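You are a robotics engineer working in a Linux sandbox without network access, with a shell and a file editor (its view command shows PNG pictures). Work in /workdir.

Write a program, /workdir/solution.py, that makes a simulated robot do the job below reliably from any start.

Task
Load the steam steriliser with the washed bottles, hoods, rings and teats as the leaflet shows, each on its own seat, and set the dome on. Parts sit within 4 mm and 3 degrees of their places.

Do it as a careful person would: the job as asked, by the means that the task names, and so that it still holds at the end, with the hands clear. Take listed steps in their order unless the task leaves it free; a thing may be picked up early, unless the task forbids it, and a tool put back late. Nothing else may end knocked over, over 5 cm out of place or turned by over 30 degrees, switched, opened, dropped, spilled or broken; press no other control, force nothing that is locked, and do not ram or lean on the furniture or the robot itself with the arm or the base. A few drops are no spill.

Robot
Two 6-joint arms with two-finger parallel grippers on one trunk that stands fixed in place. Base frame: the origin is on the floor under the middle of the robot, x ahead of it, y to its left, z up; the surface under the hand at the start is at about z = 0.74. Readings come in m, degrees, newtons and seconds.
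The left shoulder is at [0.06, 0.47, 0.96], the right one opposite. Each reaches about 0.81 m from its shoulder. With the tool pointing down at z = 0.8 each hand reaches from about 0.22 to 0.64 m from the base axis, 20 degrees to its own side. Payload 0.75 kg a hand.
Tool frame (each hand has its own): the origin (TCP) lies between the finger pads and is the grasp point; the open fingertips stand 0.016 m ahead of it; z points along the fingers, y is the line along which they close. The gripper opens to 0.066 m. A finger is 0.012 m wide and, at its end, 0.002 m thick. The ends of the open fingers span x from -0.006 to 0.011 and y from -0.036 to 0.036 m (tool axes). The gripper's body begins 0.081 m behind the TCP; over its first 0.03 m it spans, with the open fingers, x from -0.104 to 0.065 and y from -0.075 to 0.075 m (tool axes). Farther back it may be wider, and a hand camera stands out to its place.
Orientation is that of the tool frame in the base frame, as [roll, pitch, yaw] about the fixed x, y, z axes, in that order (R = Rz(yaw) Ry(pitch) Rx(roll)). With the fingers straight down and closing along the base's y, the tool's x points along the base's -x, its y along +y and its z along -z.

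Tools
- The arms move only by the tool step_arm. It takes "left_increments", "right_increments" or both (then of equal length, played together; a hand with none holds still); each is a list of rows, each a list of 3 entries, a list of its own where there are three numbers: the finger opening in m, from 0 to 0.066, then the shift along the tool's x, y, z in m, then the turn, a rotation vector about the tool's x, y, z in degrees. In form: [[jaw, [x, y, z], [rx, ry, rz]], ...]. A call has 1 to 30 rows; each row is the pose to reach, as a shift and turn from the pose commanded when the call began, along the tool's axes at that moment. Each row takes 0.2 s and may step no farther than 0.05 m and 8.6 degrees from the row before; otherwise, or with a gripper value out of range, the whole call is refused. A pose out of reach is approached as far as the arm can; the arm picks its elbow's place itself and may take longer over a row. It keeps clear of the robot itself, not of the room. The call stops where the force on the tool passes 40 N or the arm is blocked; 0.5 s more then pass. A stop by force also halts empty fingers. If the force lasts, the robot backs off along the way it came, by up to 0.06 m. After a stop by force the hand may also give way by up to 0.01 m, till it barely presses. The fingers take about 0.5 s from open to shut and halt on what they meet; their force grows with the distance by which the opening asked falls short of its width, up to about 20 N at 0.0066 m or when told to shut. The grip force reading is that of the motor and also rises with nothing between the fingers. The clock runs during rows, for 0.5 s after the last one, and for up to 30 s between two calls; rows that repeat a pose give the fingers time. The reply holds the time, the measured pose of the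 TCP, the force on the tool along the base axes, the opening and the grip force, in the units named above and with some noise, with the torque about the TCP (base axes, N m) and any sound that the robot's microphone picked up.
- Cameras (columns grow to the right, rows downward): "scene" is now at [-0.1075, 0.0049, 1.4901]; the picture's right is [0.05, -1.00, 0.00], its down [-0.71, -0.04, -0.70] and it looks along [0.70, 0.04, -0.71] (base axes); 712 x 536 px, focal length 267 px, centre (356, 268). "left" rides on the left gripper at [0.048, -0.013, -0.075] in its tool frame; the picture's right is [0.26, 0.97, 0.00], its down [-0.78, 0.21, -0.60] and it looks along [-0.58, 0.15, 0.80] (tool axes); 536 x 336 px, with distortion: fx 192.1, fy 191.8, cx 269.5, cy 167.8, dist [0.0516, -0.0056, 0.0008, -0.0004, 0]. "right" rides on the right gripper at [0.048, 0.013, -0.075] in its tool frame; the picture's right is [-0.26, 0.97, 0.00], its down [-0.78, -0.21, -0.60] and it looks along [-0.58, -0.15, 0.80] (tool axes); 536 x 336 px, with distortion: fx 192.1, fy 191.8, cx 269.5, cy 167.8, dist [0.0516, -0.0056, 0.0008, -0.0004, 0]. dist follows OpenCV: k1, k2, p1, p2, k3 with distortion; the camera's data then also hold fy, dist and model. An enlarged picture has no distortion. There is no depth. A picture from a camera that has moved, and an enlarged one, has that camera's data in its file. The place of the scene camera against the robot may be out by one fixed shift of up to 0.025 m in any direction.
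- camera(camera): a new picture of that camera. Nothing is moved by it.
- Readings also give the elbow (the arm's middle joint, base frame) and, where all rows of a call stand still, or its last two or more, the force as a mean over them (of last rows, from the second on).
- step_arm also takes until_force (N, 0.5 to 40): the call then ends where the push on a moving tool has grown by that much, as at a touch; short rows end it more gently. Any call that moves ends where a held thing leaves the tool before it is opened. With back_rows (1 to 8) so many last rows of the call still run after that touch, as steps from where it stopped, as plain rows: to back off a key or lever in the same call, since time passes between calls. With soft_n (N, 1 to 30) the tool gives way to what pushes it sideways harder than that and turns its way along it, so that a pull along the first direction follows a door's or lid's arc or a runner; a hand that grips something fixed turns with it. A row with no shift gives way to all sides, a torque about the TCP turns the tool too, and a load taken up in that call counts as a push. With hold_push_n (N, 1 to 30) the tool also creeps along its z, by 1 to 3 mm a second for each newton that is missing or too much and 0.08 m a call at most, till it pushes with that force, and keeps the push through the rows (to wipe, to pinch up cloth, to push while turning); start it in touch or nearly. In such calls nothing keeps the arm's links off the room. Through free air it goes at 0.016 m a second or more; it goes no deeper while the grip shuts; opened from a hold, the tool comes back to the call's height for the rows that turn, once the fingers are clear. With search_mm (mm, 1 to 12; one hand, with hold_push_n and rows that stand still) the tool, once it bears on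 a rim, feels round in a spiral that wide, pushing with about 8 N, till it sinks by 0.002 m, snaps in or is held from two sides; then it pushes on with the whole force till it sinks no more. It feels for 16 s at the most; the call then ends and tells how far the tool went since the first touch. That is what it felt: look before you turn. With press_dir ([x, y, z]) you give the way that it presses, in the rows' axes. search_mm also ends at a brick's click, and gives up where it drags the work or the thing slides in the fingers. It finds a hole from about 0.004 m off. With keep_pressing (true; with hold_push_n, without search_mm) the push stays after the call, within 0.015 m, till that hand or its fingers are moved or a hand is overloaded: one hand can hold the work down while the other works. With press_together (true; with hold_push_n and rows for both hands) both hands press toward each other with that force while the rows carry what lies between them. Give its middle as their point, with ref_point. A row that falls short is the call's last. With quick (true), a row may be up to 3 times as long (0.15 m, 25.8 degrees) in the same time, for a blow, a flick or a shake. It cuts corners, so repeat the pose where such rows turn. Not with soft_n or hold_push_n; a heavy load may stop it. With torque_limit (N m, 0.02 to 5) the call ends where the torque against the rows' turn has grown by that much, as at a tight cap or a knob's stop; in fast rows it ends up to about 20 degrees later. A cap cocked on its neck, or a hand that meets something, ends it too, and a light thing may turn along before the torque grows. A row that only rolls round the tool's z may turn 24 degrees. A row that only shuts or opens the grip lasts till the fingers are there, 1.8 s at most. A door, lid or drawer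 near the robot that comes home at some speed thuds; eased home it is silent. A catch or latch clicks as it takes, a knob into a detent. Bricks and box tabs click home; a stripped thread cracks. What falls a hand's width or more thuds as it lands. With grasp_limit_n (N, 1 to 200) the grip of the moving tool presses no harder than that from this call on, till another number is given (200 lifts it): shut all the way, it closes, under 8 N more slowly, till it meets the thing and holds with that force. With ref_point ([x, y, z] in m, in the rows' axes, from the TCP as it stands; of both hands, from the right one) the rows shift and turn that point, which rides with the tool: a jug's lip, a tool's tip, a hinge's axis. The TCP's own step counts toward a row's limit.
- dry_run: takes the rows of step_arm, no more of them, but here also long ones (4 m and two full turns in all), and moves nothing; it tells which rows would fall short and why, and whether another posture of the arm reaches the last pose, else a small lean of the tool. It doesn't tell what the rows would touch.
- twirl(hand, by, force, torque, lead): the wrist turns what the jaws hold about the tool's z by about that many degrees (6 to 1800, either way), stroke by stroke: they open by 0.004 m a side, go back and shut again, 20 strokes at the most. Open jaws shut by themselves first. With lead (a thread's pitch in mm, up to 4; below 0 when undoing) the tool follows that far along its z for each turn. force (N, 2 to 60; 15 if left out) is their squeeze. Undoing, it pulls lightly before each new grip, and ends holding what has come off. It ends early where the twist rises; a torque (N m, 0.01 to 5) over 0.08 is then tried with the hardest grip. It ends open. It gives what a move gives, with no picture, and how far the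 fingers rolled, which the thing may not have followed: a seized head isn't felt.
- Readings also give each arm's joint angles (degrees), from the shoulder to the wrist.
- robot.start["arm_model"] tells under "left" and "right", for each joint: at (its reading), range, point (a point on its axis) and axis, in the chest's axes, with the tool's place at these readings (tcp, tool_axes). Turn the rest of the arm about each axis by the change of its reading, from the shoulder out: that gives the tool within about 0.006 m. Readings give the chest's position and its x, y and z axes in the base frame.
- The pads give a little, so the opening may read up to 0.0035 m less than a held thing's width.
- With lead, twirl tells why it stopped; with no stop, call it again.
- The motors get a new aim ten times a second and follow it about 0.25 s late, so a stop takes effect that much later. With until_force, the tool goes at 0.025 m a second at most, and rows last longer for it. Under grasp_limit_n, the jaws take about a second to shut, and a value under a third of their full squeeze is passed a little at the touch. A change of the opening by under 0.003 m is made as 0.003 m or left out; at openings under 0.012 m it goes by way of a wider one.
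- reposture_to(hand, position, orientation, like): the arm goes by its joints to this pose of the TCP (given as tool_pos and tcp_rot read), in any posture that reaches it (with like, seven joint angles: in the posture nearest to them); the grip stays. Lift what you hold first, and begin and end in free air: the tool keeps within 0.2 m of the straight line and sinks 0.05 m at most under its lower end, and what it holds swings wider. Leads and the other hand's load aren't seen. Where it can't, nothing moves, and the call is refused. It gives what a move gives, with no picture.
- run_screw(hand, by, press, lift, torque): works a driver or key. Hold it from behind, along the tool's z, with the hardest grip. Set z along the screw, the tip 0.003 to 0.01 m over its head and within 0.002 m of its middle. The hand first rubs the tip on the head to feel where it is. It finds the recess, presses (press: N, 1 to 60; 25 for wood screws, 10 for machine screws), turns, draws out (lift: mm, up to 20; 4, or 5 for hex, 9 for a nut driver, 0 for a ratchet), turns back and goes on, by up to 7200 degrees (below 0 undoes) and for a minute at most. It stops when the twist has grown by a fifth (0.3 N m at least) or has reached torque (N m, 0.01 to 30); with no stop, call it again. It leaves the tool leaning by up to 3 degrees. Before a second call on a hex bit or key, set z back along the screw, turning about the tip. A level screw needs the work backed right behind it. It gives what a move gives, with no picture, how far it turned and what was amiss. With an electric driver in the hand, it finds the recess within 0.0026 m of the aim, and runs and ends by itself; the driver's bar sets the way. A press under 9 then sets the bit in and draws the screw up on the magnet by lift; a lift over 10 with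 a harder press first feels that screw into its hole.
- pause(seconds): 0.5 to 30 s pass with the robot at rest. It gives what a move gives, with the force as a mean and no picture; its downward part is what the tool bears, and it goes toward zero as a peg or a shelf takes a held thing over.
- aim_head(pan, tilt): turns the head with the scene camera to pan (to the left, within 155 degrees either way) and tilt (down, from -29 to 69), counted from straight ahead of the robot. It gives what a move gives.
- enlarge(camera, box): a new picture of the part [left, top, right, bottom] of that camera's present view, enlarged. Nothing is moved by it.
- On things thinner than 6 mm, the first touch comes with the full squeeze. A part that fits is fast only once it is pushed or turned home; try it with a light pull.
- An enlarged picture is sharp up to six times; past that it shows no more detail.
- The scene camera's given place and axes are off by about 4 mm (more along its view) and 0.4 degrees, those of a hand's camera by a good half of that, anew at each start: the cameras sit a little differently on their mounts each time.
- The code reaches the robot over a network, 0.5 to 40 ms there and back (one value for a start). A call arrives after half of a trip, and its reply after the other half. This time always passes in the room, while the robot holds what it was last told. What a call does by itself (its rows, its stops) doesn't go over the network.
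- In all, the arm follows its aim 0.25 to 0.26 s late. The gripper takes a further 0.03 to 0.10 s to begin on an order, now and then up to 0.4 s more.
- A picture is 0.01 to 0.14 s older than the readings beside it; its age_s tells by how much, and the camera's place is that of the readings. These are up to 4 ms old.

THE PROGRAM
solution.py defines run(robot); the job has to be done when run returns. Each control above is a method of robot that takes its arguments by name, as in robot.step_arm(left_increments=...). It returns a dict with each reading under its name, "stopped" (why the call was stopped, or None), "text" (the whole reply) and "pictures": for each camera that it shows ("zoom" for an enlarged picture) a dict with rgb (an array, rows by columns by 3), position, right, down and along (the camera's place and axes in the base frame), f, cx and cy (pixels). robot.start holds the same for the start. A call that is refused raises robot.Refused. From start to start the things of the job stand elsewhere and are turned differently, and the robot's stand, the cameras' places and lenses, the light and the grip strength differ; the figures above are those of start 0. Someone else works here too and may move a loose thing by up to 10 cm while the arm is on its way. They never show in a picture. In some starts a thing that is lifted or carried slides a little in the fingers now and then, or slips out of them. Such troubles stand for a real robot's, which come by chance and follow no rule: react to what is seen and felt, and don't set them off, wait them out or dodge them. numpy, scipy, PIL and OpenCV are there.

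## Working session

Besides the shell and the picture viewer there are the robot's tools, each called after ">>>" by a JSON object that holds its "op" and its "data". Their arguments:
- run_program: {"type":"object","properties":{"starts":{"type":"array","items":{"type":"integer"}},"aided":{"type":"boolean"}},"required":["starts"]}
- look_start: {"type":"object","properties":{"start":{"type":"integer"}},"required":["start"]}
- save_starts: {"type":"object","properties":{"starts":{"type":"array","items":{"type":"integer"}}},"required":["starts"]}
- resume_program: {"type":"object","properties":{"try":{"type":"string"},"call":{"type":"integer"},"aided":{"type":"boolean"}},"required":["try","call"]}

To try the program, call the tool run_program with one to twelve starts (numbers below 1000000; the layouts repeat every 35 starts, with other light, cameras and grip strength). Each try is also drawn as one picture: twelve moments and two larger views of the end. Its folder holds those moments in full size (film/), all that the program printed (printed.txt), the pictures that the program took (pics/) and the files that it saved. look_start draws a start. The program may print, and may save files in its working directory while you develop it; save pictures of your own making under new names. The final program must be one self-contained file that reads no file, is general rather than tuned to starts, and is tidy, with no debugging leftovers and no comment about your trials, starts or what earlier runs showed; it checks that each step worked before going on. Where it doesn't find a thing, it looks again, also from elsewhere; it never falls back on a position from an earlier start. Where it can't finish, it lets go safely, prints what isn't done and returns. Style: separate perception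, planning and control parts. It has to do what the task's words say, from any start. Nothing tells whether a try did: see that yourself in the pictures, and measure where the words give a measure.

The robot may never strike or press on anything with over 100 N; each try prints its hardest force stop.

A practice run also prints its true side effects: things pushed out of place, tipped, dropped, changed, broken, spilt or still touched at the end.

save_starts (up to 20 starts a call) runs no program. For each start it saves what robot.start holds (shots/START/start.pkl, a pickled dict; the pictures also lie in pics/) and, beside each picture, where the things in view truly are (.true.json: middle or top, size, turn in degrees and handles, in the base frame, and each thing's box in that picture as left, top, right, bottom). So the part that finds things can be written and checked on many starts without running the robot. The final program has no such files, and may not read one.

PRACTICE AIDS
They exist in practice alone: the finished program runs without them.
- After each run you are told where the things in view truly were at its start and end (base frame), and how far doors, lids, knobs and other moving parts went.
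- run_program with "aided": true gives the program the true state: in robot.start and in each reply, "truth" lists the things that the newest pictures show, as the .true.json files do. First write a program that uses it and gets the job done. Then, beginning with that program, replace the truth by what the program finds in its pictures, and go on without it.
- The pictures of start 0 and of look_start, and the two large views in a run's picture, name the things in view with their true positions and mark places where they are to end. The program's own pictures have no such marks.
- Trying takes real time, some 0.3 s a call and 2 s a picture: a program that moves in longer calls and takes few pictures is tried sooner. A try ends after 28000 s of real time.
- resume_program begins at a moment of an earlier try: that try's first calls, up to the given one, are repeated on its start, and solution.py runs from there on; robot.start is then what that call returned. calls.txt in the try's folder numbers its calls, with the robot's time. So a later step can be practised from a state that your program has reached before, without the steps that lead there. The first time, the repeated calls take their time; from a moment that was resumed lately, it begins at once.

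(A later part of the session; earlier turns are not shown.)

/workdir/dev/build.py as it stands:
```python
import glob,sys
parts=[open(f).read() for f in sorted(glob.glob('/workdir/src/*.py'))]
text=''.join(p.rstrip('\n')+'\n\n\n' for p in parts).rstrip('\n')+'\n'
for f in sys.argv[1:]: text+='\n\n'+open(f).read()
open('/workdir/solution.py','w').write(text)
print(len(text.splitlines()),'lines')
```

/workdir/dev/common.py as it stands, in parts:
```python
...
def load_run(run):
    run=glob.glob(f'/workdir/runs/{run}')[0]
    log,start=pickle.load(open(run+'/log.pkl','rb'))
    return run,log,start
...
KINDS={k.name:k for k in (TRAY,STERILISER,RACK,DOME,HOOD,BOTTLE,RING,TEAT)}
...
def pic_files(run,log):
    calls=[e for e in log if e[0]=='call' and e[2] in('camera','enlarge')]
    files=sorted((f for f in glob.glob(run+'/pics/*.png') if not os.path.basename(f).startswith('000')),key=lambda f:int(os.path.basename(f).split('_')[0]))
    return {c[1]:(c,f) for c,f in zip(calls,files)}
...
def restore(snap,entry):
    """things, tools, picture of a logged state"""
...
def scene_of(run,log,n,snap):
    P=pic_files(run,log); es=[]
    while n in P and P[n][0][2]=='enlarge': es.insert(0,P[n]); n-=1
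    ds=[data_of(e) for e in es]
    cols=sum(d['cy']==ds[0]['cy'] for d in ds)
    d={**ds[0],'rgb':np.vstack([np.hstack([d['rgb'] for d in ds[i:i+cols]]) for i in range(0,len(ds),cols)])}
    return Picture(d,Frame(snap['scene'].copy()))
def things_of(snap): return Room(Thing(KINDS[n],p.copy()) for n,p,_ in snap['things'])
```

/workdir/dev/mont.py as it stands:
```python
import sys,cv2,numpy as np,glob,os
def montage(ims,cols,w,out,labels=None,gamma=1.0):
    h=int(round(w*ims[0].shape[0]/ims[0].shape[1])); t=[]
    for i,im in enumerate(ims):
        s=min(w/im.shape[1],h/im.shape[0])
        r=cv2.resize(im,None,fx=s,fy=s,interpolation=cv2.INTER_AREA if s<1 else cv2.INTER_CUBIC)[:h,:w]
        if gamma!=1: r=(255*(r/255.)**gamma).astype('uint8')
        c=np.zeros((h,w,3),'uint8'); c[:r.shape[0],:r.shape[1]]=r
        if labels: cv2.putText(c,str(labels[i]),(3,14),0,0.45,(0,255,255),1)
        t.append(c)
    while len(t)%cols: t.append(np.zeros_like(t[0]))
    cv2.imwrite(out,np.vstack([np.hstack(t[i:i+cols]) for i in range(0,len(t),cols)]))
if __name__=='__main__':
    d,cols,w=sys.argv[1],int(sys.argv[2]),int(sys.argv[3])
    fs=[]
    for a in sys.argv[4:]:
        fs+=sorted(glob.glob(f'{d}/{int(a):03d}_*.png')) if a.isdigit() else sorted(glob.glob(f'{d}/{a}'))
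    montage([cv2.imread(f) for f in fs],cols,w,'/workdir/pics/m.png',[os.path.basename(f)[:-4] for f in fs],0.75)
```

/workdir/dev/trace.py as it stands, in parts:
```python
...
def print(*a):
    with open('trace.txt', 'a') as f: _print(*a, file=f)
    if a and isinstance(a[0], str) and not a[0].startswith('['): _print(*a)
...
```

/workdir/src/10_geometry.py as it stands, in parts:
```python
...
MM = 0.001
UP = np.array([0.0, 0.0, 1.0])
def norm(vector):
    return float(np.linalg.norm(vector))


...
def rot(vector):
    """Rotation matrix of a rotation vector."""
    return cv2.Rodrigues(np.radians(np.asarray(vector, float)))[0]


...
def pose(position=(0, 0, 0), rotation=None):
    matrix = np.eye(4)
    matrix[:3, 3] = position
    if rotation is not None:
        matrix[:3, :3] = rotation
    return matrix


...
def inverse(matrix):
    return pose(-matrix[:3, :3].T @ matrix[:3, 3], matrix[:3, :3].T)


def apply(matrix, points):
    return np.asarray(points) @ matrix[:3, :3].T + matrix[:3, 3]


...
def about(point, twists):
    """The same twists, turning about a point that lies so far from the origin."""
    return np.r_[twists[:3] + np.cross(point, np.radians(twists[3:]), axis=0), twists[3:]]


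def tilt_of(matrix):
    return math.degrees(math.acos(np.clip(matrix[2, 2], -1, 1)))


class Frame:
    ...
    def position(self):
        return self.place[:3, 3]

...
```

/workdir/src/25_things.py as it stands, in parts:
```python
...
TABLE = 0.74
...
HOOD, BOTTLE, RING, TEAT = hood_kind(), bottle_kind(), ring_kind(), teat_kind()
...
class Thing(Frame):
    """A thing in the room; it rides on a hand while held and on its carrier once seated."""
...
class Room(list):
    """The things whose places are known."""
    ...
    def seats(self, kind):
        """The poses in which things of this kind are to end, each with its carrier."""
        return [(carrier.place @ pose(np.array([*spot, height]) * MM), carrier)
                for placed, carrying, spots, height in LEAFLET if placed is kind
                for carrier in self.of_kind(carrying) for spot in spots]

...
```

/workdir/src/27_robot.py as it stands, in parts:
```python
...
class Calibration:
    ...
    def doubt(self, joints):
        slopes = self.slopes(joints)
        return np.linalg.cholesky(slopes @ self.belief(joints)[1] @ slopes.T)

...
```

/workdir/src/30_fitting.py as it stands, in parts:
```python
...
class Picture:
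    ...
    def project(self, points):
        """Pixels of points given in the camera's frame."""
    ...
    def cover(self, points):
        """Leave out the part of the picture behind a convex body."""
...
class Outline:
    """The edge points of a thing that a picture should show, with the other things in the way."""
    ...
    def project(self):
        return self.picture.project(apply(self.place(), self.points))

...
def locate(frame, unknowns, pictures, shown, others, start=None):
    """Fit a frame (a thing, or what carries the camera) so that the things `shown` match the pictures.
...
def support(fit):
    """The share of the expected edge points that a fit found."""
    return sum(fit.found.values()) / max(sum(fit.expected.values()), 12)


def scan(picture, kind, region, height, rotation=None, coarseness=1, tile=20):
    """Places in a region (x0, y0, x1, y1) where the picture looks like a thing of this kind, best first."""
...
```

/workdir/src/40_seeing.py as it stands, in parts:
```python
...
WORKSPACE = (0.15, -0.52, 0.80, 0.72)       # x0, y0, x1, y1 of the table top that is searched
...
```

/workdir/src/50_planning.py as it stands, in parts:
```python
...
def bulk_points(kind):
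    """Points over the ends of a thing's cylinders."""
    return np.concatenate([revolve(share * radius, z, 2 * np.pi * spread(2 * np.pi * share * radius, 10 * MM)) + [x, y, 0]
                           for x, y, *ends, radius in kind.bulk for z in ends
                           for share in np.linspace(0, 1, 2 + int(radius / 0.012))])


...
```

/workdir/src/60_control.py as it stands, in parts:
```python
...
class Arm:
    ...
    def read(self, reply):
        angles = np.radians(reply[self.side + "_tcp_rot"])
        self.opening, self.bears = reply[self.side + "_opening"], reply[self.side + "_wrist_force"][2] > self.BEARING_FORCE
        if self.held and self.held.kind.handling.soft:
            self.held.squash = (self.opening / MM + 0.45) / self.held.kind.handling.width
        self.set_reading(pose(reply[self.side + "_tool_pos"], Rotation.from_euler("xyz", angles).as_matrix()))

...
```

>>> {"op": "run_program", "data": {"starts": [94,95,106], "aided": true}}

```text
start 94: the program ran to its end; ended at 385 s after 297 calls; force stops 0; side effects: st teat is still touched; picture: runs/039_start94/film.png
truly, at the start (base frame, m): steam steriliser middle [0.376, 0.15, 0.832], turned -90.0 degrees; purple washed hood middle [0.411, 0.566, 0.767], turned -90.0 degrees; purple washed ring middle [0.337, 0.566, 0.754], turned -90.0 degrees; purple washed bottle middle [0.493, 0.492, 0.79], turned 90.0 degrees; amber teat middle [0.269, 0.566, 0.765], turned -90.0 degrees; purple washed hood middle [0.411, 0.492, 0.767], turned -90.0 degrees; purple washed ring middle [0.337, 0.492, 0.754], turned -90.0 degrees; amber teat middle [0.269, 0.492, 0.765], turned -90.0 degrees; purple washed bottle middle [0.493, 0.566, 0.79], turned 90.0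 degrees; purple washed bottle middle [0.493, 0.418, 0.79], turned 90.0 degrees; purple washed hood middle [0.411, 0.418, 0.767], turned -90.0 degrees; purple washed ring middle [0.337, 0.418, 0.754], turned -90.0 degrees; upper rack middle [0.285, -0.093, 0.762], turned -93.0 degrees; amber teat middle [0.269, 0.418, 0.765], turned -90.0 degrees; purple washed bottle middle [0.493, 0.344, 0.79], turned 90.0 degrees; purple washed hood middle [0.411, 0.344, 0.767], turned -90.0 degrees
truly, at the end (base frame, m): steam steriliser middle [0.376, 0.15, 0.832], turned -90.0 degrees; purple washed hood middle [0.411, 0.566, 0.767], turned -90.0 degrees; purple washed ring middle [0.374, 0.214, 0.912], turned -77.0 degrees; purple washed bottle middle [0.493, 0.492, 0.79], turned 90.0 degrees; amber teat middle [0.347, 0.176, 0.926], turned 172.0 degrees; purple washed hood middle [0.411, 0.492, 0.767], turned -90.0 degrees; purple washed ring middle [0.375, 0.087, 0.912], turned -90.0 degrees; amber teat middle [0.285, 0.453, 0.765], turned -88.0 degrees; purple washed bottle middle [0.493, 0.566, 0.79], turned 90.0 degrees; purple washed bottle middle [0.493, 0.418, 0.79], turned 90.0 degrees; purple washed hood middle [0.411, 0.418, 0.767], turned -90.0 degrees; purple washed ring middle [0.439, 0.151, 0.912], turned -115.0 degrees; upper rack middle [0.375, 0.151, 0.921], turned -90.0 degrees; purple washed bottle middle [0.493, 0.344, 0.79], turned 90.0 degrees; purple washed hood middle [0.411, 0.344, 0.767], turned -90.0 degrees; steriliser dome middle [0.493, -0.236, 0.833], turned -93.0 degrees
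FELL 104 ring at [0.063 0.001 0.172] tilt 0
FELL 135 ring at [-0.002  0.063  0.172] tilt 0
FELL 166 ring at [-0.001 -0.063  0.172] tilt 0
FELL 197 teat at [-0.091  0.303  0.025] tilt 0
FELL 230 teat at [-0.029  0.026  0.186] tilt 28
FELL 261 teat at [-0.091  0.304  0.025] tilt 0
FELL 294 teat at [-0.193  0.183  0.012] tilt 109
END [297 385s] real 353

start 95: the program ran to its end; ended at 417 s after 284 calls; force stops 0; side effects: none; picture: runs/039_start95/film.png
truly, at the start (base frame, m): steam steriliser middle [0.426, 0.1, 0.832], turned -90.0 degrees; purple washed hood middle [0.459, 0.503, 0.767], turned -90.0 degrees; purple washed ring middle [0.378, 0.525, 0.754], turned -1.0 degrees; purple washed bottle middle [0.541, 0.429, 0.79], turned 90.0 degrees; amber teat middle [0.317, 0.503, 0.765], turned -90.0 degrees; purple washed hood middle [0.459, 0.429, 0.767], turned -90.0 degrees; purple washed ring middle [0.385, 0.429, 0.754], turned -90.0 degrees; amber teat middle [0.317, 0.429, 0.765], turned -90.0 degrees; purple washed bottle middle [0.541, 0.503, 0.79], turned 90.0 degrees; purple washed bottle middle [0.541, 0.355, 0.79], turned 90.0 degrees; purple washed hood middle [0.459, 0.355, 0.767], turned -90.0 degrees; purple washed ring middle [0.385, 0.355, 0.754], turned -90.0 degrees; upper rack middle [0.346, -0.135, 0.762], turned -90.0 degrees; amber teat middle [0.317, 0.355, 0.765], turned -90.0 degrees; purple washed bottle middle [0.541, 0.281, 0.79], turned 90.0 degrees; purple washed hood middle [0.459, 0.281, 0.767], turned -90.0 degrees
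truly, at the end (base frame, m): steam steriliser middle [0.426, 0.1, 0.832], turned -90.0 degrees; purple washed hood middle [0.46, 0.501, 0.767], turned -89.0 degrees; purple washed ring middle [0.247, 0.217, 0.763], turned 72.0 degrees; purple washed bottle middle [0.542, 0.428, 0.79], turned 91.0 degrees; amber teat middle [0.38, 0.147, 0.925], turned -79.0 degrees; purple washed hood middle [0.46, 0.427, 0.767], turned -89.0 degrees; purple washed ring middle [0.527, 0.211, 0.763], turned -81.0 degrees; purple washed bottle middle [0.542, 0.502, 0.79], turned 91.0 degrees; purple washed bottle middle [0.543, 0.354, 0.79], turned 91.0 degrees; purple washed hood middle [0.461, 0.353, 0.767], turned -89.0 degrees; purple washed ring middle [0.438, 0.158, 0.918], turned 64.0 degrees; upper rack middle [0.425, 0.101, 0.921], turned -90.0 degrees; amber teat middle [0.452, 0.032, 0.915], turned 92.0 degrees; purple washed bottle middle [0.544, 0.28, 0.79], turned 91.0 degrees; purple washed hood middle [0.462, 0.279, 0.767], turned -89.0 degrees; steriliser dome middle [0.536, -0.265, 0.833], turned -90.0 degrees
FELL 69 ring at [0.116 0.061 0.023] tilt 103
FELL 99 ring at [0.013 0.061 0.178] tilt 161
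FELL 131 ring at [-0.048  0.425  0.014] tilt 0
FELL 159 ring at [-0.179  0.117  0.023] tilt 103
FELL 190 teat at [ 0.026 -0.065  0.177] tilt 110
FELL 221 teat at [0.199 0.057 0.019] tilt 85
FELL 250 teat at [-0.108  0.4    0.025] tilt 0
FELL 281 teat at [-0.046  0.047  0.185] tilt 0
END [284 417s] real 352

start 106: the program ran to its end; ended at 300 s after 198 calls; force stops 0; side effects: none; picture: runs/039_start106/film.png
truly, at the start (base frame, m): steam steriliser middle [0.426, 0.1, 0.832], turned -90.0 degrees; purple washed hood middle [0.461, 0.516, 0.767], turned -90.0 degrees; purple washed ring middle [0.387, 0.516, 0.754], turned -90.0 degrees; purple washed bottle middle [0.543, 0.442, 0.79], turned 90.0 degrees; amber teat middle [0.319, 0.516, 0.765], turned -90.0 degrees; purple washed hood middle [0.461, 0.442, 0.767], turned -90.0 degrees; purple washed ring middle [0.387, 0.442, 0.754], turned -90.0 degrees; amber teat middle [0.319, 0.442, 0.765], turned -90.0 degrees; purple washed bottle middle [0.543, 0.516, 0.79], turned 90.0 degrees; purple washed bottle middle [0.543, 0.368, 0.79], turned 90.0 degrees; purple washed hood middle [0.461, 0.368, 0.767], turned -90.0 degrees; purple washed ring middle [0.387, 0.368, 0.754], turned -90.0 degrees; upper rack middle [0.346, -0.135, 0.762], turned -90.0 degrees; amber teat middle [0.319, 0.368, 0.765], turned -90.0 degrees; purple washed bottle middle [0.543, 0.294, 0.79], turned 90.0 degrees; purple washed hood middle [0.461, 0.294, 0.767], turned -90.0 degrees
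truly, at the end (base frame, m): steam steriliser middle [0.426, 0.1, 0.832], turned -90.0 degrees; purple washed hood middle [0.461, 0.516, 0.767], turned -90.0 degrees; purple washed ring middle [0.425, 0.165, 0.912], turned -170.0 degrees; purple washed bottle middle [0.543, 0.442, 0.79], turned 90.0 degrees; amber teat middle [0.319, 0.516, 0.765], turned -90.0 degrees; purple washed hood middle [0.461, 0.442, 0.767], turned -90.0 degrees; purple washed ring middle [0.345, 0.344, 0.767], turned -142.0 degrees; amber teat middle [0.308, 0.413, 0.765], turned -106.0 degrees; purple washed bottle middle [0.543, 0.516, 0.79], turned 90.0 degrees; purple washed bottle middle [0.543, 0.368, 0.79], turned 90.0 degrees; purple washed hood middle [0.461, 0.368, 0.767], turned -90.0 degrees; purple washed ring middle [0.421, 0.273, 0.754], turned -98.0 degrees; upper rack middle [0.425, 0.101, 0.921], turned -90.0 degrees; amber teat middle [0.319, 0.368, 0.765], turned -90.0 degrees; purple washed bottle middle [0.543, 0.294, 0.79], turned 90.0 degrees; purple washed hood middle [0.468, 0.299, 0.767], turned -96.0 degrees
FELL 76 ring at [-0.081  0.244  0.027] tilt 103
FELL 109 ring at [-0.006  0.168  0.024] tilt 29
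FELL 143 ring at [-0.005  0.173  0.014] tilt 0
FELL 175 ring at [-0.001  0.065  0.172] tilt 0
setback the teat is not where it was
setback the teat is not where it was
setback the teat is not where it was
setback the teat is not where it was
END [198 300s] real 271
```

```bash
cd /workdir && sed -i 's/^MODE = .*/MODE = [0, 1, 0, 2]/' dev/spill.py && python3 dev/build.py dev/hooks.py dev/trace.py dev/spill.py
```

```text
2003 lines
```

>>> {"op": "run_program", "data": {"starts": [108,109,112,114], "aided": true}}

```text
start 108: the program ran to its end; ended at 195 s after 117 calls; force stops 0; side effects: none; picture: runs/040_start108/film.png
truly, at the start (base frame, m): steam steriliser middle [0.376, 0.1, 0.832], turned -90.0 degrees; purple washed hood middle [0.418, 0.511, 0.767], turned -90.0 degrees; purple washed ring middle [0.344, 0.511, 0.754], turned -90.0 degrees; purple washed bottle middle [0.5, 0.437, 0.79], turned 90.0 degrees; amber teat middle [0.276, 0.511, 0.765], turned -90.0 degrees; purple washed hood middle [0.418, 0.437, 0.767], turned -90.0 degrees; purple washed ring middle [0.344, 0.437, 0.754], turned -90.0 degrees; amber teat middle [0.276, 0.437, 0.765], turned -90.0 degrees; purple washed bottle middle [0.5, 0.511, 0.79], turned 90.0 degrees; purple washed bottle middle [0.5, 0.363, 0.79], turned 90.0 degrees; purple washed hood middle [0.418, 0.363, 0.767], turned -90.0 degrees; purple washed ring middle [0.344, 0.363, 0.754], turned -90.0 degrees; upper rack middle [0.286, -0.151, 0.762], turned -89.0 degrees; amber teat middle [0.276, 0.363, 0.765], turned -90.0 degrees; purple washed bottle middle [0.5, 0.289, 0.79], turned 90.0 degrees; purple washed hood middle [0.418, 0.289, 0.767], turned -90.0 degrees
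truly, at the end (base frame, m): steam steriliser middle [0.376, 0.1, 0.832], turned -90.0 degrees; purple washed hood middle [0.375, 0.028, 0.823], turned 20.0 degrees; purple washed ring middle [0.344, 0.511, 0.754], turned -90.0 degrees; purple washed bottle middle [0.5, 0.437, 0.79], turned 90.0 degrees; amber teat middle [0.276, 0.511, 0.765], turned -90.0 degrees; purple washed hood middle [0.457, 0.214, 0.769], turned -166.0 degrees; purple washed ring middle [0.344, 0.437, 0.754], turned -90.0 degrees; amber teat middle [0.276, 0.437, 0.765], turned -90.0 degrees; purple washed bottle middle [0.5, 0.511, 0.79], turned 90.0 degrees; purple washed bottle middle [0.5, 0.363, 0.79], turned 90.0 degrees; purple washed hood middle [0.408, 0.232, 0.776], turned 179.0 degrees; purple washed ring middle [0.344, 0.363, 0.754], turned -90.0 degrees; upper rack middle [0.286, -0.151, 0.762], turned -89.0 degrees; amber teat middle [0.276, 0.363, 0.765], turned -90.0 degrees; purple washed bottle middle [0.5, 0.289, 0.79], turned 90.0 degrees; purple washed hood middle [0.421, 0.282, 0.767], turned -97.0 degrees
FELL 63 hood at [0.062 0.127 0.032] tilt 26
FELL 89 hood at [0.032 0.132 0.036] tilt 169
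FELL 114 hood at [0.045 0.182 0.027] tilt 0
END [117 195s] real 221

start 109: the program ran to its end; ended at 361 s after 233 calls; force stops 0; side effects: none; picture: runs/040_start109/film.png
truly, at the start (base frame, m): steam steriliser middle [0.476, 0.05, 0.832], turned -90.0 degrees; purple washed hood middle [0.51, 0.467, 0.767], turned -88.0 degrees; purple washed ring middle [0.436, 0.464, 0.754], turned -88.0 degrees; purple washed bottle middle [0.595, 0.395, 0.79], turned 92.0 degrees; amber teat middle [0.368, 0.462, 0.765], turned -88.0 degrees; purple washed hood middle [0.513, 0.393, 0.767], turned -88.0 degrees; purple washed ring middle [0.439, 0.39, 0.754], turned -88.0 degrees; amber teat middle [0.371, 0.388, 0.765], turned -88.0 degrees; purple washed bottle middle [0.592, 0.469, 0.79], turned 92.0 degrees; purple washed bottle middle [0.597, 0.321, 0.79], turned 92.0 degrees; purple washed hood middle [0.515, 0.319, 0.767], turned -88.0 degrees; purple washed ring middle [0.441, 0.316, 0.754], turned -88.0 degrees; upper rack middle [0.396, -0.185, 0.762], turned -90.0 degrees; amber teat middle [0.373, 0.314, 0.765], turned -88.0 degrees; purple washed bottle middle [0.6, 0.247, 0.79], turned 92.0 degrees; purple washed hood middle [0.518, 0.245, 0.767], turned -88.0 degrees
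truly, at the end (base frame, m): steam steriliser middle [0.476, 0.05, 0.832], turned -90.0 degrees; purple washed hood middle [0.476, -0.021, 0.823], turned -2.0 degrees; purple washed ring middle [0.436, 0.464, 0.754], turned -88.0 degrees; purple washed bottle middle [0.461, 0.244, 0.77], turned -175.0 degrees; amber teat middle [0.368, 0.462, 0.765], turned -88.0 degrees; purple washed hood middle [0.387, 0.049, 0.828], turned -42.0 degrees; purple washed ring middle [0.438, 0.39, 0.754], turned -88.0 degrees; amber teat middle [0.371, 0.388, 0.765], turned -88.0 degrees; purple washed bottle middle [0.487, 0.32, 0.771], turned 72.0 degrees; purple washed bottle middle [0.65, 0.166, 0.767], turned -47.0 degrees; purple washed hood middle [0.477, 0.122, 0.823], turned -129.0 degrees; purple washed ring middle [0.411, 0.326, 0.754], turned -96.0 degrees; upper rack middle [0.396, -0.185, 0.762], turned -90.0 degrees; amber teat middle [0.37, 0.313, 0.765], turned -87.0 degrees; purple washed bottle middle [0.6, 0.248, 0.79], turned 92.0 degrees; purple washed hood middle [0.426, 0.098, 0.83], turned -42.0 degrees
FELL 39 hood at [ 0.    -0.071  0.083] tilt 0
FELL 71 hood at [-0.089 -0.001  0.088] tilt 12
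FELL 104 hood at [0.    0.071 0.083] tilt 0
FELL 136 hood at [-0.05   0.048  0.09 ] tilt 19
FELL 166 bottle at [0.02  0.296 0.03 ] tilt 90
FELL 200 bottle at [-0.015  0.194  0.03 ] tilt 90
FELL 230 bottle at [0.174 0.116 0.027] tilt 93
END [233 361s] real 374

start 112: the program ran to its end; ended at 392 s after 250 calls; force stops 0; side effects: none; picture: runs/040_start112/film.png
truly, at the start (base frame, m): steam steriliser middle [0.376, 0.1, 0.832], turned -90.0 degrees; purple washed hood middle [0.411, 0.516, 0.767], turned -90.0 degrees; purple washed ring middle [0.337, 0.516, 0.754], turned -90.0 degrees; purple washed bottle middle [0.493, 0.442, 0.79], turned 90.0 degrees; amber teat middle [0.269, 0.516, 0.765], turned -90.0 degrees; purple washed hood middle [0.411, 0.442, 0.767], turned -90.0 degrees; purple washed ring middle [0.337, 0.442, 0.754], turned -90.0 degrees; amber teat middle [0.269, 0.442, 0.765], turned -90.0 degrees; purple washed bottle middle [0.493, 0.516, 0.79], turned 90.0 degrees; purple washed bottle middle [0.493, 0.368, 0.79], turned 90.0 degrees; purple washed hood middle [0.411, 0.368, 0.767], turned -90.0 degrees; purple washed ring middle [0.337, 0.368, 0.754], turned -90.0 degrees; upper rack middle [0.287, -0.138, 0.762], turned -85.0 degrees; amber teat middle [0.269, 0.368, 0.765], turned -90.0 degrees; purple washed bottle middle [0.493, 0.294, 0.79], turned 90.0 degrees; purple washed hood middle [0.411, 0.294, 0.767], turned -90.0 degrees
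truly, at the end (base frame, m): steam steriliser middle [0.376, 0.1, 0.832], turned -90.0 degrees; purple washed hood middle [0.376, 0.029, 0.823], turned 170.0 degrees; purple washed ring middle [0.337, 0.516, 0.754], turned -90.0 degrees; purple washed bottle middle [0.325, 0.152, 0.846], turned 91.0 degrees; amber teat middle [0.269, 0.516, 0.765], turned -90.0 degrees; purple washed hood middle [0.447, 0.099, 0.823], turned 150.0 degrees; purple washed ring middle [0.337, 0.442, 0.754], turned -90.0 degrees; amber teat middle [0.269, 0.442, 0.765], turned -90.0 degrees; purple washed bottle middle [0.326, 0.051, 0.846], turned 131.0 degrees; purple washed bottle middle [0.459, 0.297, 0.77], turned -172.0 degrees; purple washed hood middle [0.304, 0.099, 0.823], turned -46.0 degrees; purple washed ring middle [0.337, 0.368, 0.754], turned -90.0 degrees; upper rack middle [0.287, -0.138, 0.762], turned -85.0 degrees; amber teat middle [0.269, 0.368, 0.765], turned -90.0 degrees; purple washed bottle middle [0.425, 0.05, 0.846], turned 120.0 degrees; purple washed hood middle [0.376, 0.171, 0.823], turned 180.0 degrees
FELL 195 bottle at [-0.05  -0.049  0.106] tilt 180
FELL 221 bottle at [-0.051  0.052  0.106] tilt 180
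FELL 247 bottle at [0.083 0.197 0.03 ] tilt 90
END [250 392s] real 460

start 114: the program ran to its end; ended at 341 s after 251 calls; force stops 0; side effects: none; picture: runs/040_start114/film.png
truly, at the start (base frame, m): steam steriliser middle [0.476, 0.1, 0.832], turned -90.0 degrees; purple washed hood middle [0.515, 0.517, 0.767], turned -87.0 degrees; purple washed ring middle [0.441, 0.513, 0.754], turned -87.0 degrees; purple washed bottle middle [0.6, 0.447, 0.79], turned 93.0 degrees; amber teat middle [0.373, 0.509, 0.765], turned -87.0 degrees; purple washed hood middle [0.518, 0.443, 0.767], turned -87.0 degrees; purple washed ring middle [0.445, 0.439, 0.754], turned -87.0 degrees; amber teat middle [0.377, 0.436, 0.765], turned -87.0 degrees; purple washed bottle middle [0.596, 0.521, 0.79], turned 93.0 degrees; purple washed bottle middle [0.604, 0.373, 0.79], turned 93.0 degrees; purple washed hood middle [0.522, 0.369, 0.767], turned -87.0 degrees; purple washed ring middle [0.448, 0.365, 0.754], turned -87.0 degrees; upper rack middle [0.385, -0.124, 0.762], turned -88.0 degrees; amber teat middle [0.38, 0.362, 0.765], turned -87.0 degrees; purple washed bottle middle [0.608, 0.299, 0.79], turned 93.0 degrees; purple washed hood middle [0.526, 0.295, 0.767], turned -87.0 degrees
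truly, at the end (base frame, m): steam steriliser middle [0.476, 0.1, 0.832], turned -90.0 degrees; purple washed hood middle [0.547, 0.099, 0.823], turned -100.0 degrees; purple washed ring middle [0.441, 0.513, 0.754], turned -87.0 degrees; purple washed bottle middle [0.547, 0.334, 0.79], turned 79.0 degrees; amber teat middle [0.373, 0.509, 0.765], turned -87.0 degrees; purple washed hood middle [0.489, 0.267, 0.772], turned -120.0 degrees; purple washed ring middle [0.44, 0.443, 0.754], turned -84.0 degrees; amber teat middle [0.376, 0.435, 0.765], turned -87.0 degrees; purple washed bottle middle [0.507, 0.407, 0.771], turned 33.0 degrees; purple washed bottle middle [0.604, 0.373, 0.79], turned 93.0 degrees; purple washed hood middle [0.426, 0.152, 0.831], turned -56.0 degrees; purple washed ring middle [0.448, 0.365, 0.754], turned -87.0 degrees; upper rack middle [0.385, -0.124, 0.762], turned -88.0 degrees; amber teat middle [0.38, 0.361, 0.765], turned -87.0 degrees; purple washed bottle middle [0.598, 0.206, 0.766], turned 134.0 degrees; purple washed hood middle [0.484, 0.017, 0.828], turned 161.0 degrees
FELL 47 hood at [ 0.071 -0.001  0.083] tilt 0
FELL 78 hood at [0.013 0.167 0.032] tilt 11
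FELL 111 hood at [-0.05   0.052  0.091] tilt 3
FELL 147 hood at [ 0.008 -0.083  0.088] tilt 12
FELL 178 bottle at [0.028 0.293 0.031] tilt 90
FELL 213 bottle at [0.071 0.234 0.05 ] tilt 180
FELL 248 bottle at [0.122 0.106 0.026] tilt 91
END [251 341s] real 389
```

```bash
cd /workdir && cat > dev/fall.py <<'E'
exec(open('/workdir/dev/common.py').read())
def cases(pattern=('039*','040*')):
    for d in sorted(sum((glob.glob('/workdir/runs/'+p) for p in pattern),[])):
        run,log,start=load_run(os.path.basename(d)); P=pic_files(run,log)
        st=[e for e in log if e[0]=='state' and e[2].startswith('fallen')]
        for e,v in zip(st,st[1:]+[None]):
            if e[2]=='fallen': yield dict(run=run,log=log,P=P,n=e[1],snap=e[3],truth=e[4],off=e[5],all=e[6],view=v if v and v[2]=='fallen view' else None,kind=[k for n,k in KINDS.items() if n in e[4]['name']][0],name=os.path.basename(run)[9:]+':%d'%e[1])
if __name__=='__main__' and sys.argv[0].endswith('fall.py'):
    ims=[];labs=[]
    for c in cases():
        t=c['truth']
        if t['tilt'] in (0,) or (c['kind'] is BOTTLE and t['tilt']==180): continue
        pic=scene_of(c['run'],c['log'],c['n'],c['snap']); p=t['centre']+c['off']
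        x,y=pic.project(apply(inverse(pic.camera.place),p)).astype(int)
        ims.append(pic.rgb[max(y-90,0):y+90,x-90:x+90,::-1].astype('uint8')); labs.append('%s %s %d'%(c['name'],c['kind'].name,t['tilt']))
        th,tools,hp=restore(c['view'][3],c['P'][c['view'][1]]); x,y=np.clip(hp.project(apply(inverse(hp.camera.place),p)).astype(int),90,hp.size-90)
        ims.append(hp.rgb[y-90:y+90,x-90:x+90,::-1].astype('uint8')); labs.append('')
    montage(ims,8,220,'/workdir/pics/m1.png',labs,0.8)
E
python3 dev/fall.py
```

```text
(no output)
```

View /workdir/pics/m1.png

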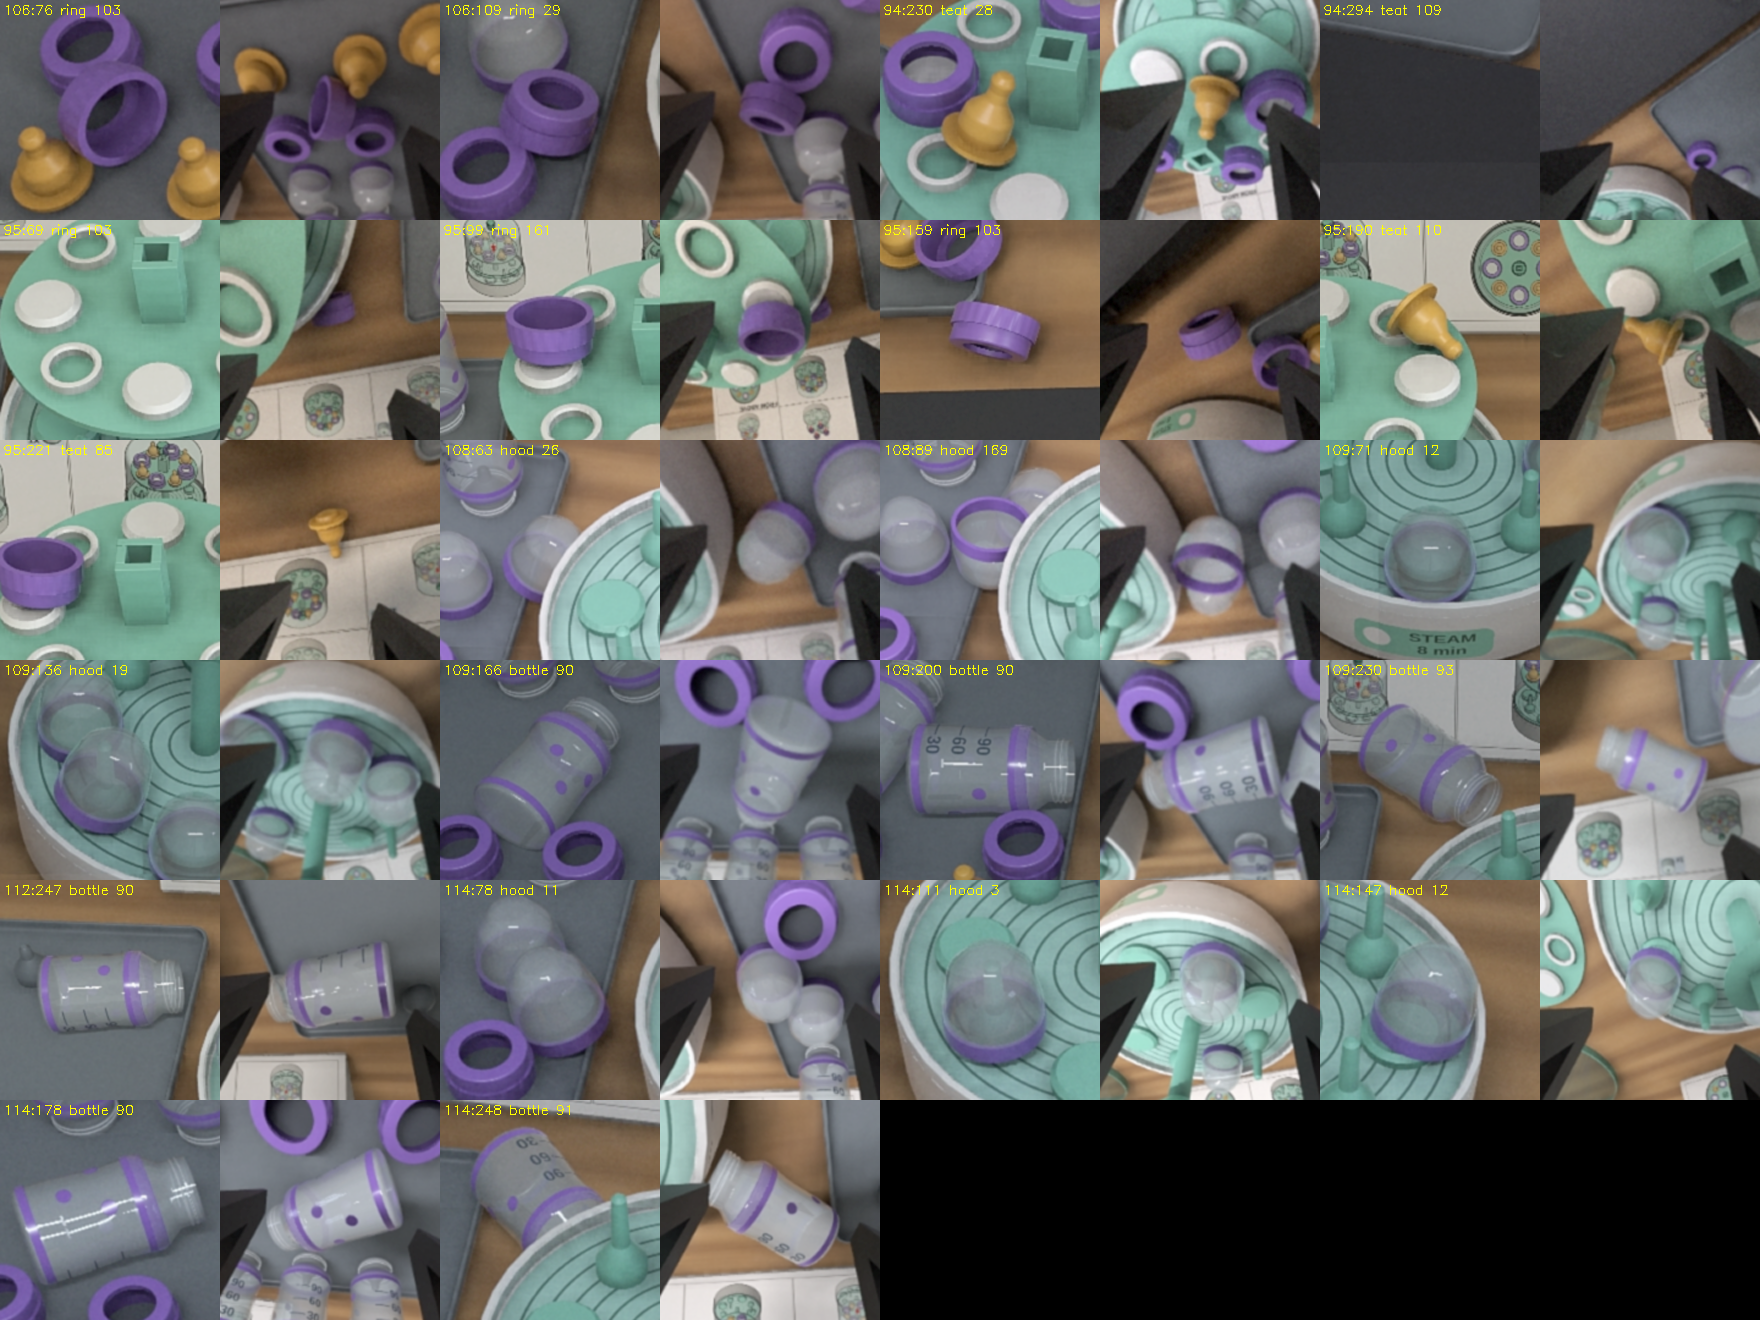

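```bash
cd /workdir && cat > dev/fall2.py <<'E'
exec(open('/workdir/dev/fall.py').read())
import copy
LY={'hood':93,'bottle':90,'ring':103,'teat':110}
def leanings(kind):
    return [rot([0,0,yaw])@rot([0,tilt,0]) for tilt,step in ((0,360),(22,60),(LY[kind.name],20),(160,60),(180,360)) for yaw in range(0,360,step)]
def low(kind,R): return (bulk_points(kind)@R.T)[:,2].min()
def unexplained(picture,room):
    rest=copy.copy(picture); rest.covered=picture.covered.copy()
    for thing in room:
        if thing.kind.count>1:
            for px in Outline(picture,thing,room).pixels.round().astype(int).tolist(): cv2.circle(rest.covered,px,RAD,1,-1)
    return rest
RAD=4; CO=1.5; NB=24
def hunt(kind,pic,room):
    rest=unexplained(pic,room); levels=[(WORKSPACE,TABLE+2*MM)]
    for seat,car in room.seats(kind)[:1]: levels.append((np.r_[car.position[:2]-.12,car.position[:2]+.12],seat[2,3]+4*MM))
    t0=time.time()
    peaks=[p for R in leanings(kind) for reg,h in levels for p in scan(rest,kind,reg,h-low(kind,R),R,CO)[:3]]
    peaks.sort(key=lambda p:-p[0]); t1=time.time(); out=[]
    for sc,place in peaks[:NB]:
        t=Thing(kind,place); U=about(place[:3,:3]@kind.shape.middle,doubt(5,5,10,10))
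        f=locate(t,U,[rest],[t],room); out.append((f,sc,t))
    return out,rest,(t1-t0,time.time()-t1)
if __name__=='__main__':
  res=[]
  for i,c in enumerate(cases()):
    t=c['truth']; kind=c['kind']
    if t['tilt']==0 or (kind is BOTTLE and t['tilt']==180): continue
    if len(sys.argv)>2 and kind.name not in sys.argv[2]: continue
    p=t['centre']+c['off']; true_tilt=180-t['tilt'] if kind is BOTTLE else t['tilt']
    if sys.argv[1]=='s': pic=scene_of(c['run'],c['log'],c['n'],c['snap']); room=things_of(c['snap'])
    else:
        th,tools,pic=restore(c['view'][3],c['P'][c['view'][1]]); room=Room(th[:-1])
    out,rest,tt=hunt(kind,pic,room); mid=(kind.bulk[:,3].max()/2)*UP
    out.sort(key=lambda o:-sum(o[0].found.values())/(sum(o[0].expected.values())+20))
    d=lambda o:'%.2f/%d sc%.2f e%.0f t%.0f'%(support(o[0]),sum(o[0].expected.values()),o[1],norm(apply(o[0].local,mid)-p)*1000,tilt_of(o[0].local))
    good=[o for o in out if norm(apply(o[0].local,mid)-p)<.012 and abs(tilt_of(o[0].local)-true_tilt)<12]; bad=[o for o in out if not any(o is g for g in good)]
    print(c['name'],kind.name,true_tilt,'OK ' if good and good[0] is out[0] else 'BAD','| good',d(good[0]) if good else '-','| other',d(bad[0]) if bad else '-','%.0f+%.0fs'%tt,flush=True)
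E
(python3 dev/fall2.py s > /tmp/s.txt 2>&1 &) ; python3 dev/fall2.py h > /tmp/h.txt 2>&1; sleep 20; cat /tmp/s.txt; echo; cat /tmp/h.txt
```

```text
106:76 ring 103 BAD | good 0.61/57 sc0.53 e5 t111 | other 0.63/60 sc0.58 e6 t153 8+0s
106:109 ring 29 OK  | good 0.92/73 sc0.70 e4 t29 | other 0.91/66 sc0.55 e14 t27 8+0s
94:230 teat 28 OK  | good 0.91/88 sc0.83 e7 t28 | other 0.51/90 sc0.66 e13 t20 8+1s
94:294 teat 109 BAD | good - | other 0.86/98 sc0.78 e337 t90 8+1s
95:69 ring 103 BAD | good - | other 0.40/35 sc0.74 e598 t106 7+1s
95:99 ring 161 OK  | good 0.82/83 sc0.85 e7 t160 | other 0.76/34 sc0.78 e227 t105 7+1s
95:159 ring 103 BAD | good 0.80/98 sc0.76 e7 t105 | other 0.86/66 sc0.94 e68 t161 8+1s
95:190 teat 110 OK  | good 0.91/92 sc0.98 e1 t110 | other 0.90/30 sc0.78 e243 t113 7+0s
95:221 teat 85 BAD | good - | other 0.89/61 sc0.82 e264 t110 7+0s
108:63 hood 26 BAD | good 0.67/39 sc0.60 e3 t35 | other 0.96/25 sc0.59 e212 t88 6+0s
108:89 hood 169 BAD | good - | other 0.96/25 sc0.59 e217 t88 6+0s
109:71 hood 12 BAD | good 0.38/50 sc0.55 e9 t13 | other 0.92/26 sc0.56 e167 t91 6+0s
109:136 hood 19 BAD | good 0.70/50 sc0.63 e4 t19 | other 0.92/25 sc0.57 e114 t94 7+0s

106:76 ring 103 BAD | good - | other 0.49/75 sc0.63 e8 t91 4+0s
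106:109 ring 29 BAD | good - | other 0.95/22 sc0.76 e120 t94 3+0s
94:230 teat 28 OK  | good 0.93/86 sc0.92 e1 t23 | other 0.48/69 sc0.94 e6 t113 5+0s
94:294 teat 109 BAD | good - | other 0.48/64 sc0.98 e475 t118 5+0s
95:69 ring 103 OK  | good 0.59/78 sc0.69 e1 t103 | other 0.62/48 sc0.64 e95 t163 3+0s
95:99 ring 161 OK  | good 0.78/81 sc1.00 e1 t158 | other 0.81/62 sc1.00 e5 t176 4+0s
95:159 ring 103 OK  | good 0.80/98 sc0.96 e2 t106 | other 0.67/81 sc0.96 e4 t148 5+0s
95:190 teat 110 OK  | good 0.63/98 sc0.91 e1 t110 | other 0.53/57 sc0.74 e240 t110 4+0s
95:221 teat 85 BAD | good - | other 0.63/105 sc0.72 e8 t108 3+0s
108:63 hood 26 OK  | good 0.88/48 sc0.52 e10 t29 | other 0.96/24 sc0.68 e60 t91 3+1s
108:89 hood 169 BAD | good - | other 0.83/24 sc0.74 e11 t103 3+0s
109:71 hood 12 BAD | good 0.46/46 sc0.65 e8 t24 | other 0.92/25 sc0.56 e155 t88 4+0s
109:136 hood 19 OK  | good 0.90/42 sc0.74 e3 t19 | other 1.00/24 sc0.63 e127 t91 3+0s
109:166 bottle 90 OK  | good 0.80/92 sc0.71 e4 t91 | other 0.61/92 sc0.65 e18 t89 3+1s
109:200 bottle 90 OK  | good 0.88/90 sc0.54 e1 t91 | other 0.76/87 sc0.61 e23 t90 3+1s
109:230 bottle 87 OK  | good 0.87/103 sc0.63 e3 t89 | other 0.65/103 sc0.83 e23 t90 3+1s
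112:247 bottle 90 OK  | good 0.90/103 sc0.86 e0 t89 | other 0.71/103 sc0.53 e22 t88 3+1s
114:78 hood 11 BAD | good 0.75/24 sc0.53 e4 t16 | other 1.00/24 sc0.52 e102 t85 2+0s
114:111 hood 3 OK  | good 0.83/46 sc0.59 e4 t5 | other 1.00/23 sc0.59 e286 t28 3+0s
114:147 hood 12 BAD | good 0.74/46 sc0.64 e3 t16 | other 0.96/25 sc0.52 e187 t120 3+0s
114:178 bottle 90 OK  | good 0.86/99 sc0.91 e2 t89 | other 0.76/58 sc0.49 e56 t88 3+1s
114:248 bottle 89 OK  | good 0.81/100 sc0.65 e1 t89 | other 0.86/50 sc0.67 e40 t90 2+1s
```

```bash
cd /workdir && tail -9 /tmp/s.txt; cat > dev/fall3.py <<'E'
src=open('/workdir/dev/fall2.py').read().split("if __name__=='__main__':\n  res")[0]; exec(src)
def leanings(kind):
    spec=((0,360),(22,60)) if kind is HOOD else ((0,360),(22,60),(LY[kind.name],20),(160,60),(180,360))
    return [rot([0,0,yaw])@rot([0,tilt,0]) for tilt,step in spec for yaw in range(0,360,step)]
CO=float(sys.argv[2])
sup=lambda f,least: sum(f.found.values())/max(sum(f.expected.values()),least)
prev=[];last=None
for i,c in enumerate(cases()):
    t=c['truth']; kind=c['kind']; p=t['centre']+c['off']
    if c['run']!=last: prev=[]; last=c['run']
    mine=list(prev); prev.append(p)
    if t['tilt']==0 or (kind is BOTTLE and t['tilt']==180) or i%2!=int(sys.argv[1]): continue
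    true_tilt=180-t['tilt'] if kind is BOTTLE else t['tilt']
    pic=scene_of(c['run'],c['log'],c['n'],c['snap']); room=things_of(c['snap'])
    th,tools,hp=restore(c['view'][3],c['P'][c['view'][1]])
    for q in mine:
        if norm(q-p)>.07: pic.cover(q+np.r_[np.eye(3),-np.eye(3)]*.045)
    out,rest,tt=hunt(kind,pic,room); mid=(kind.bulk[:,3].max()/2)*UP
    out.sort(key=lambda o:-sup(o[0],45))
    d=lambda f,l:'%.2f/%d e%.0f t%.0f'%(sup(f,l),sum(f.expected.values()),norm(apply(f.local,mid)-p)*1000,tilt_of(f.local))
    if not out: print(c['name'],'nothing'); continue
    s=out[0][0].local; m=apply(s,mid); fits=[]; hrest=unexplained(hp,room)
    for place in [s]+[pose(m-R@mid,R) for R in leanings(kind)]:
        u=Thing(kind,place); fits.append(locate(u,about(place[:3,:3]@mid,doubt(5,5,10,10)),[rest,hrest],[u],room))
    fits.sort(key=lambda f:-sup(f,80)); b=fits[0]; o=[f for f in fits if np.degrees(np.arccos(np.clip(f.local[:3,2]@b.local[:3,2],-1,1)))>12]
    print(c['name'],kind.name,true_tilt,'| scene',d(out[0][0],45),'| joint',d(b,80),'| next',d(o[0],80) if o else '','%.0f+%.0fs'%tt,flush=True)
E
(python3 dev/fall3.py 0 1.5 > /tmp/s.txt 2>&1 &) ; python3 dev/fall3.py 1 1.5 > /tmp/h.txt 2>&1; sleep 30; echo; cat /tmp/s.txt /tmp/h.txt | sort -k2,2
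```

```text
95:190 teat 110 OK  | good 0.91/92 sc0.98 e1 t110 | other 0.90/30 sc0.78 e243 t113 7+0s
95:221 teat 85 BAD | good - | other 0.89/61 sc0.82 e264 t110 7+0s
108:63 hood 26 BAD | good 0.67/39 sc0.60 e3 t35 | other 0.96/25 sc0.59 e212 t88 6+0s
108:89 hood 169 BAD | good - | other 0.96/25 sc0.59 e217 t88 6+0s
109:71 hood 12 BAD | good 0.38/50 sc0.55 e9 t13 | other 0.92/26 sc0.56 e167 t91 6+0s
109:136 hood 19 BAD | good 0.70/50 sc0.63 e4 t19 | other 0.92/25 sc0.57 e114 t94 7+0s
109:166 bottle 90 OK  | good 0.91/99 sc0.71 e3 t90 | other 0.70/99 sc0.73 e20 t90 7+1s
109:200 bottle 90 BAD | good 0.78/82 sc0.60 e2 t89 | other 0.82/77 sc0.54 e81 t89 8+1s
109:230 bottle 87 OK  | good 0.86/108 sc0.72 e1 t87 | other 0.90/71 sc0.63 e223 t90 8+1s

112:247 bottle 90 OK  | good 0.74/108 sc0.88 e1 t89 | other 0.63/108 sc0.76 e24 t90 8+1s
109:166 bottle 90 | scene 0.91/99 e3 t90 | joint 0.86/190 e2 t90 | next 0.46/196 e14 t93 7+1s
109:200 bottle 90 | scene 0.78/82 e2 t89 | joint 0.84/167 e1 t89 | next 0.29/182 e16 t80 10+1s
109:230 bottle 87 | scene 0.86/108 e1 t87 | joint 0.87/211 e1 t86 | next 0.32/209 e16 t67 7+1s
112:247 bottle 90 | scene 0.74/108 e1 t89 | joint 0.82/211 e1 t90 | next 0.52/210 e21 t83 7+1s
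114:178 bottle 90 OK  | good 0.92/108 sc0.47 e1 t90 | other 0.71/103 sc0.67 e25 t90 13+1s
114:248 bottle 89 OK  | good 0.83/107 sc0.39 e9 t89 | other 0.94/49 sc0.37 e222 t90 12+1s
108:63 hood 26 | scene 0.64/37 e0 t26 | joint 0.84/83 e0 t26 | next  3+1s
108:89 hood 169 | scene 0.50/50 e582 t38 | joint 0.30/100 e583 t38 | next 0.18/102 e586 t7 1+1s
109:136 hood 19 | scene 0.70/50 e4 t19 | joint 0.80/93 e1 t20 | next 0.55/98 e6 t21 3+1s
109:71 hood 12 | scene 0.44/50 e8 t13 | joint 0.39/98 e6 t32 | next 0.34/98 e5 t6 2+1s
114:111 hood 3 OK  | good 0.88/50 sc0.67 e6 t5 | other 0.88/26 sc0.55 e176 t87 12+1s
114:111 hood 3 | scene 0.88/50 e6 t5 | joint 0.85/98 e1 t4 | next  1+0s
114:147 hood 12 OK  | good 0.80/50 sc0.71 e9 t13 | other 0.88/26 sc0.52 e222 t94 11+1s
114:147 hood 12 | scene 0.80/50 e9 t13 | joint 0.80/96 e2 t13 | next 0.36/71 e9 t17 1+0s
114:78 hood 11 OK  | good 0.92/38 sc0.59 e3 t12 | other 0.92/26 sc0.61 e76 t86 13+1s
114:78 hood 11 | scene 0.80/40 e9 t12 | joint 0.69/62 e1 t12 | next  1+1s
106:109 ring 29 | scene 0.92/73 e4 t29 | joint 0.91/145 e0 t29 | next 0.71/97 e5 t167 12+1s
106:76 ring 103 | scene 0.63/60 e6 t153 | joint 0.61/105 e0 t103 | next 0.53/106 e5 t154 14+0s
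95:159 ring 103 | scene 0.86/66 e68 t161 | joint 0.83/108 e68 t161 | next 0.77/122 e67 t164 8+1s
95:69 ring 103 | scene 0.33/48 e597 t102 | joint 0.28/65 e587 t116 | next 0.21/48 e597 t103 13+1s
95:99 ring 161 | scene 0.79/75 e4 t161 | joint 0.77/118 e4 t174 | next 0.76/156 e0 t161 11+1s
94:230 teat 28 | scene 0.93/86 e0 t28 | joint 0.96/171 e0 t28 | next 0.41/144 e4 t114 13+1s
94:294 teat 109 | scene 0.58/48 e312 t152 | joint 0.39/77 e313 t157 | next 0.39/83 e320 t107 10+1s
95:190 teat 110 | scene 0.91/92 e1 t110 | joint 0.74/190 e2 t110 | next 0.65/172 e4 t99 11+0s
95:221 teat 85 | scene 0.62/66 e314 t97 | joint 0.60/70 e313 t96 | next 0.45/63 e314 t1 7+1s
```

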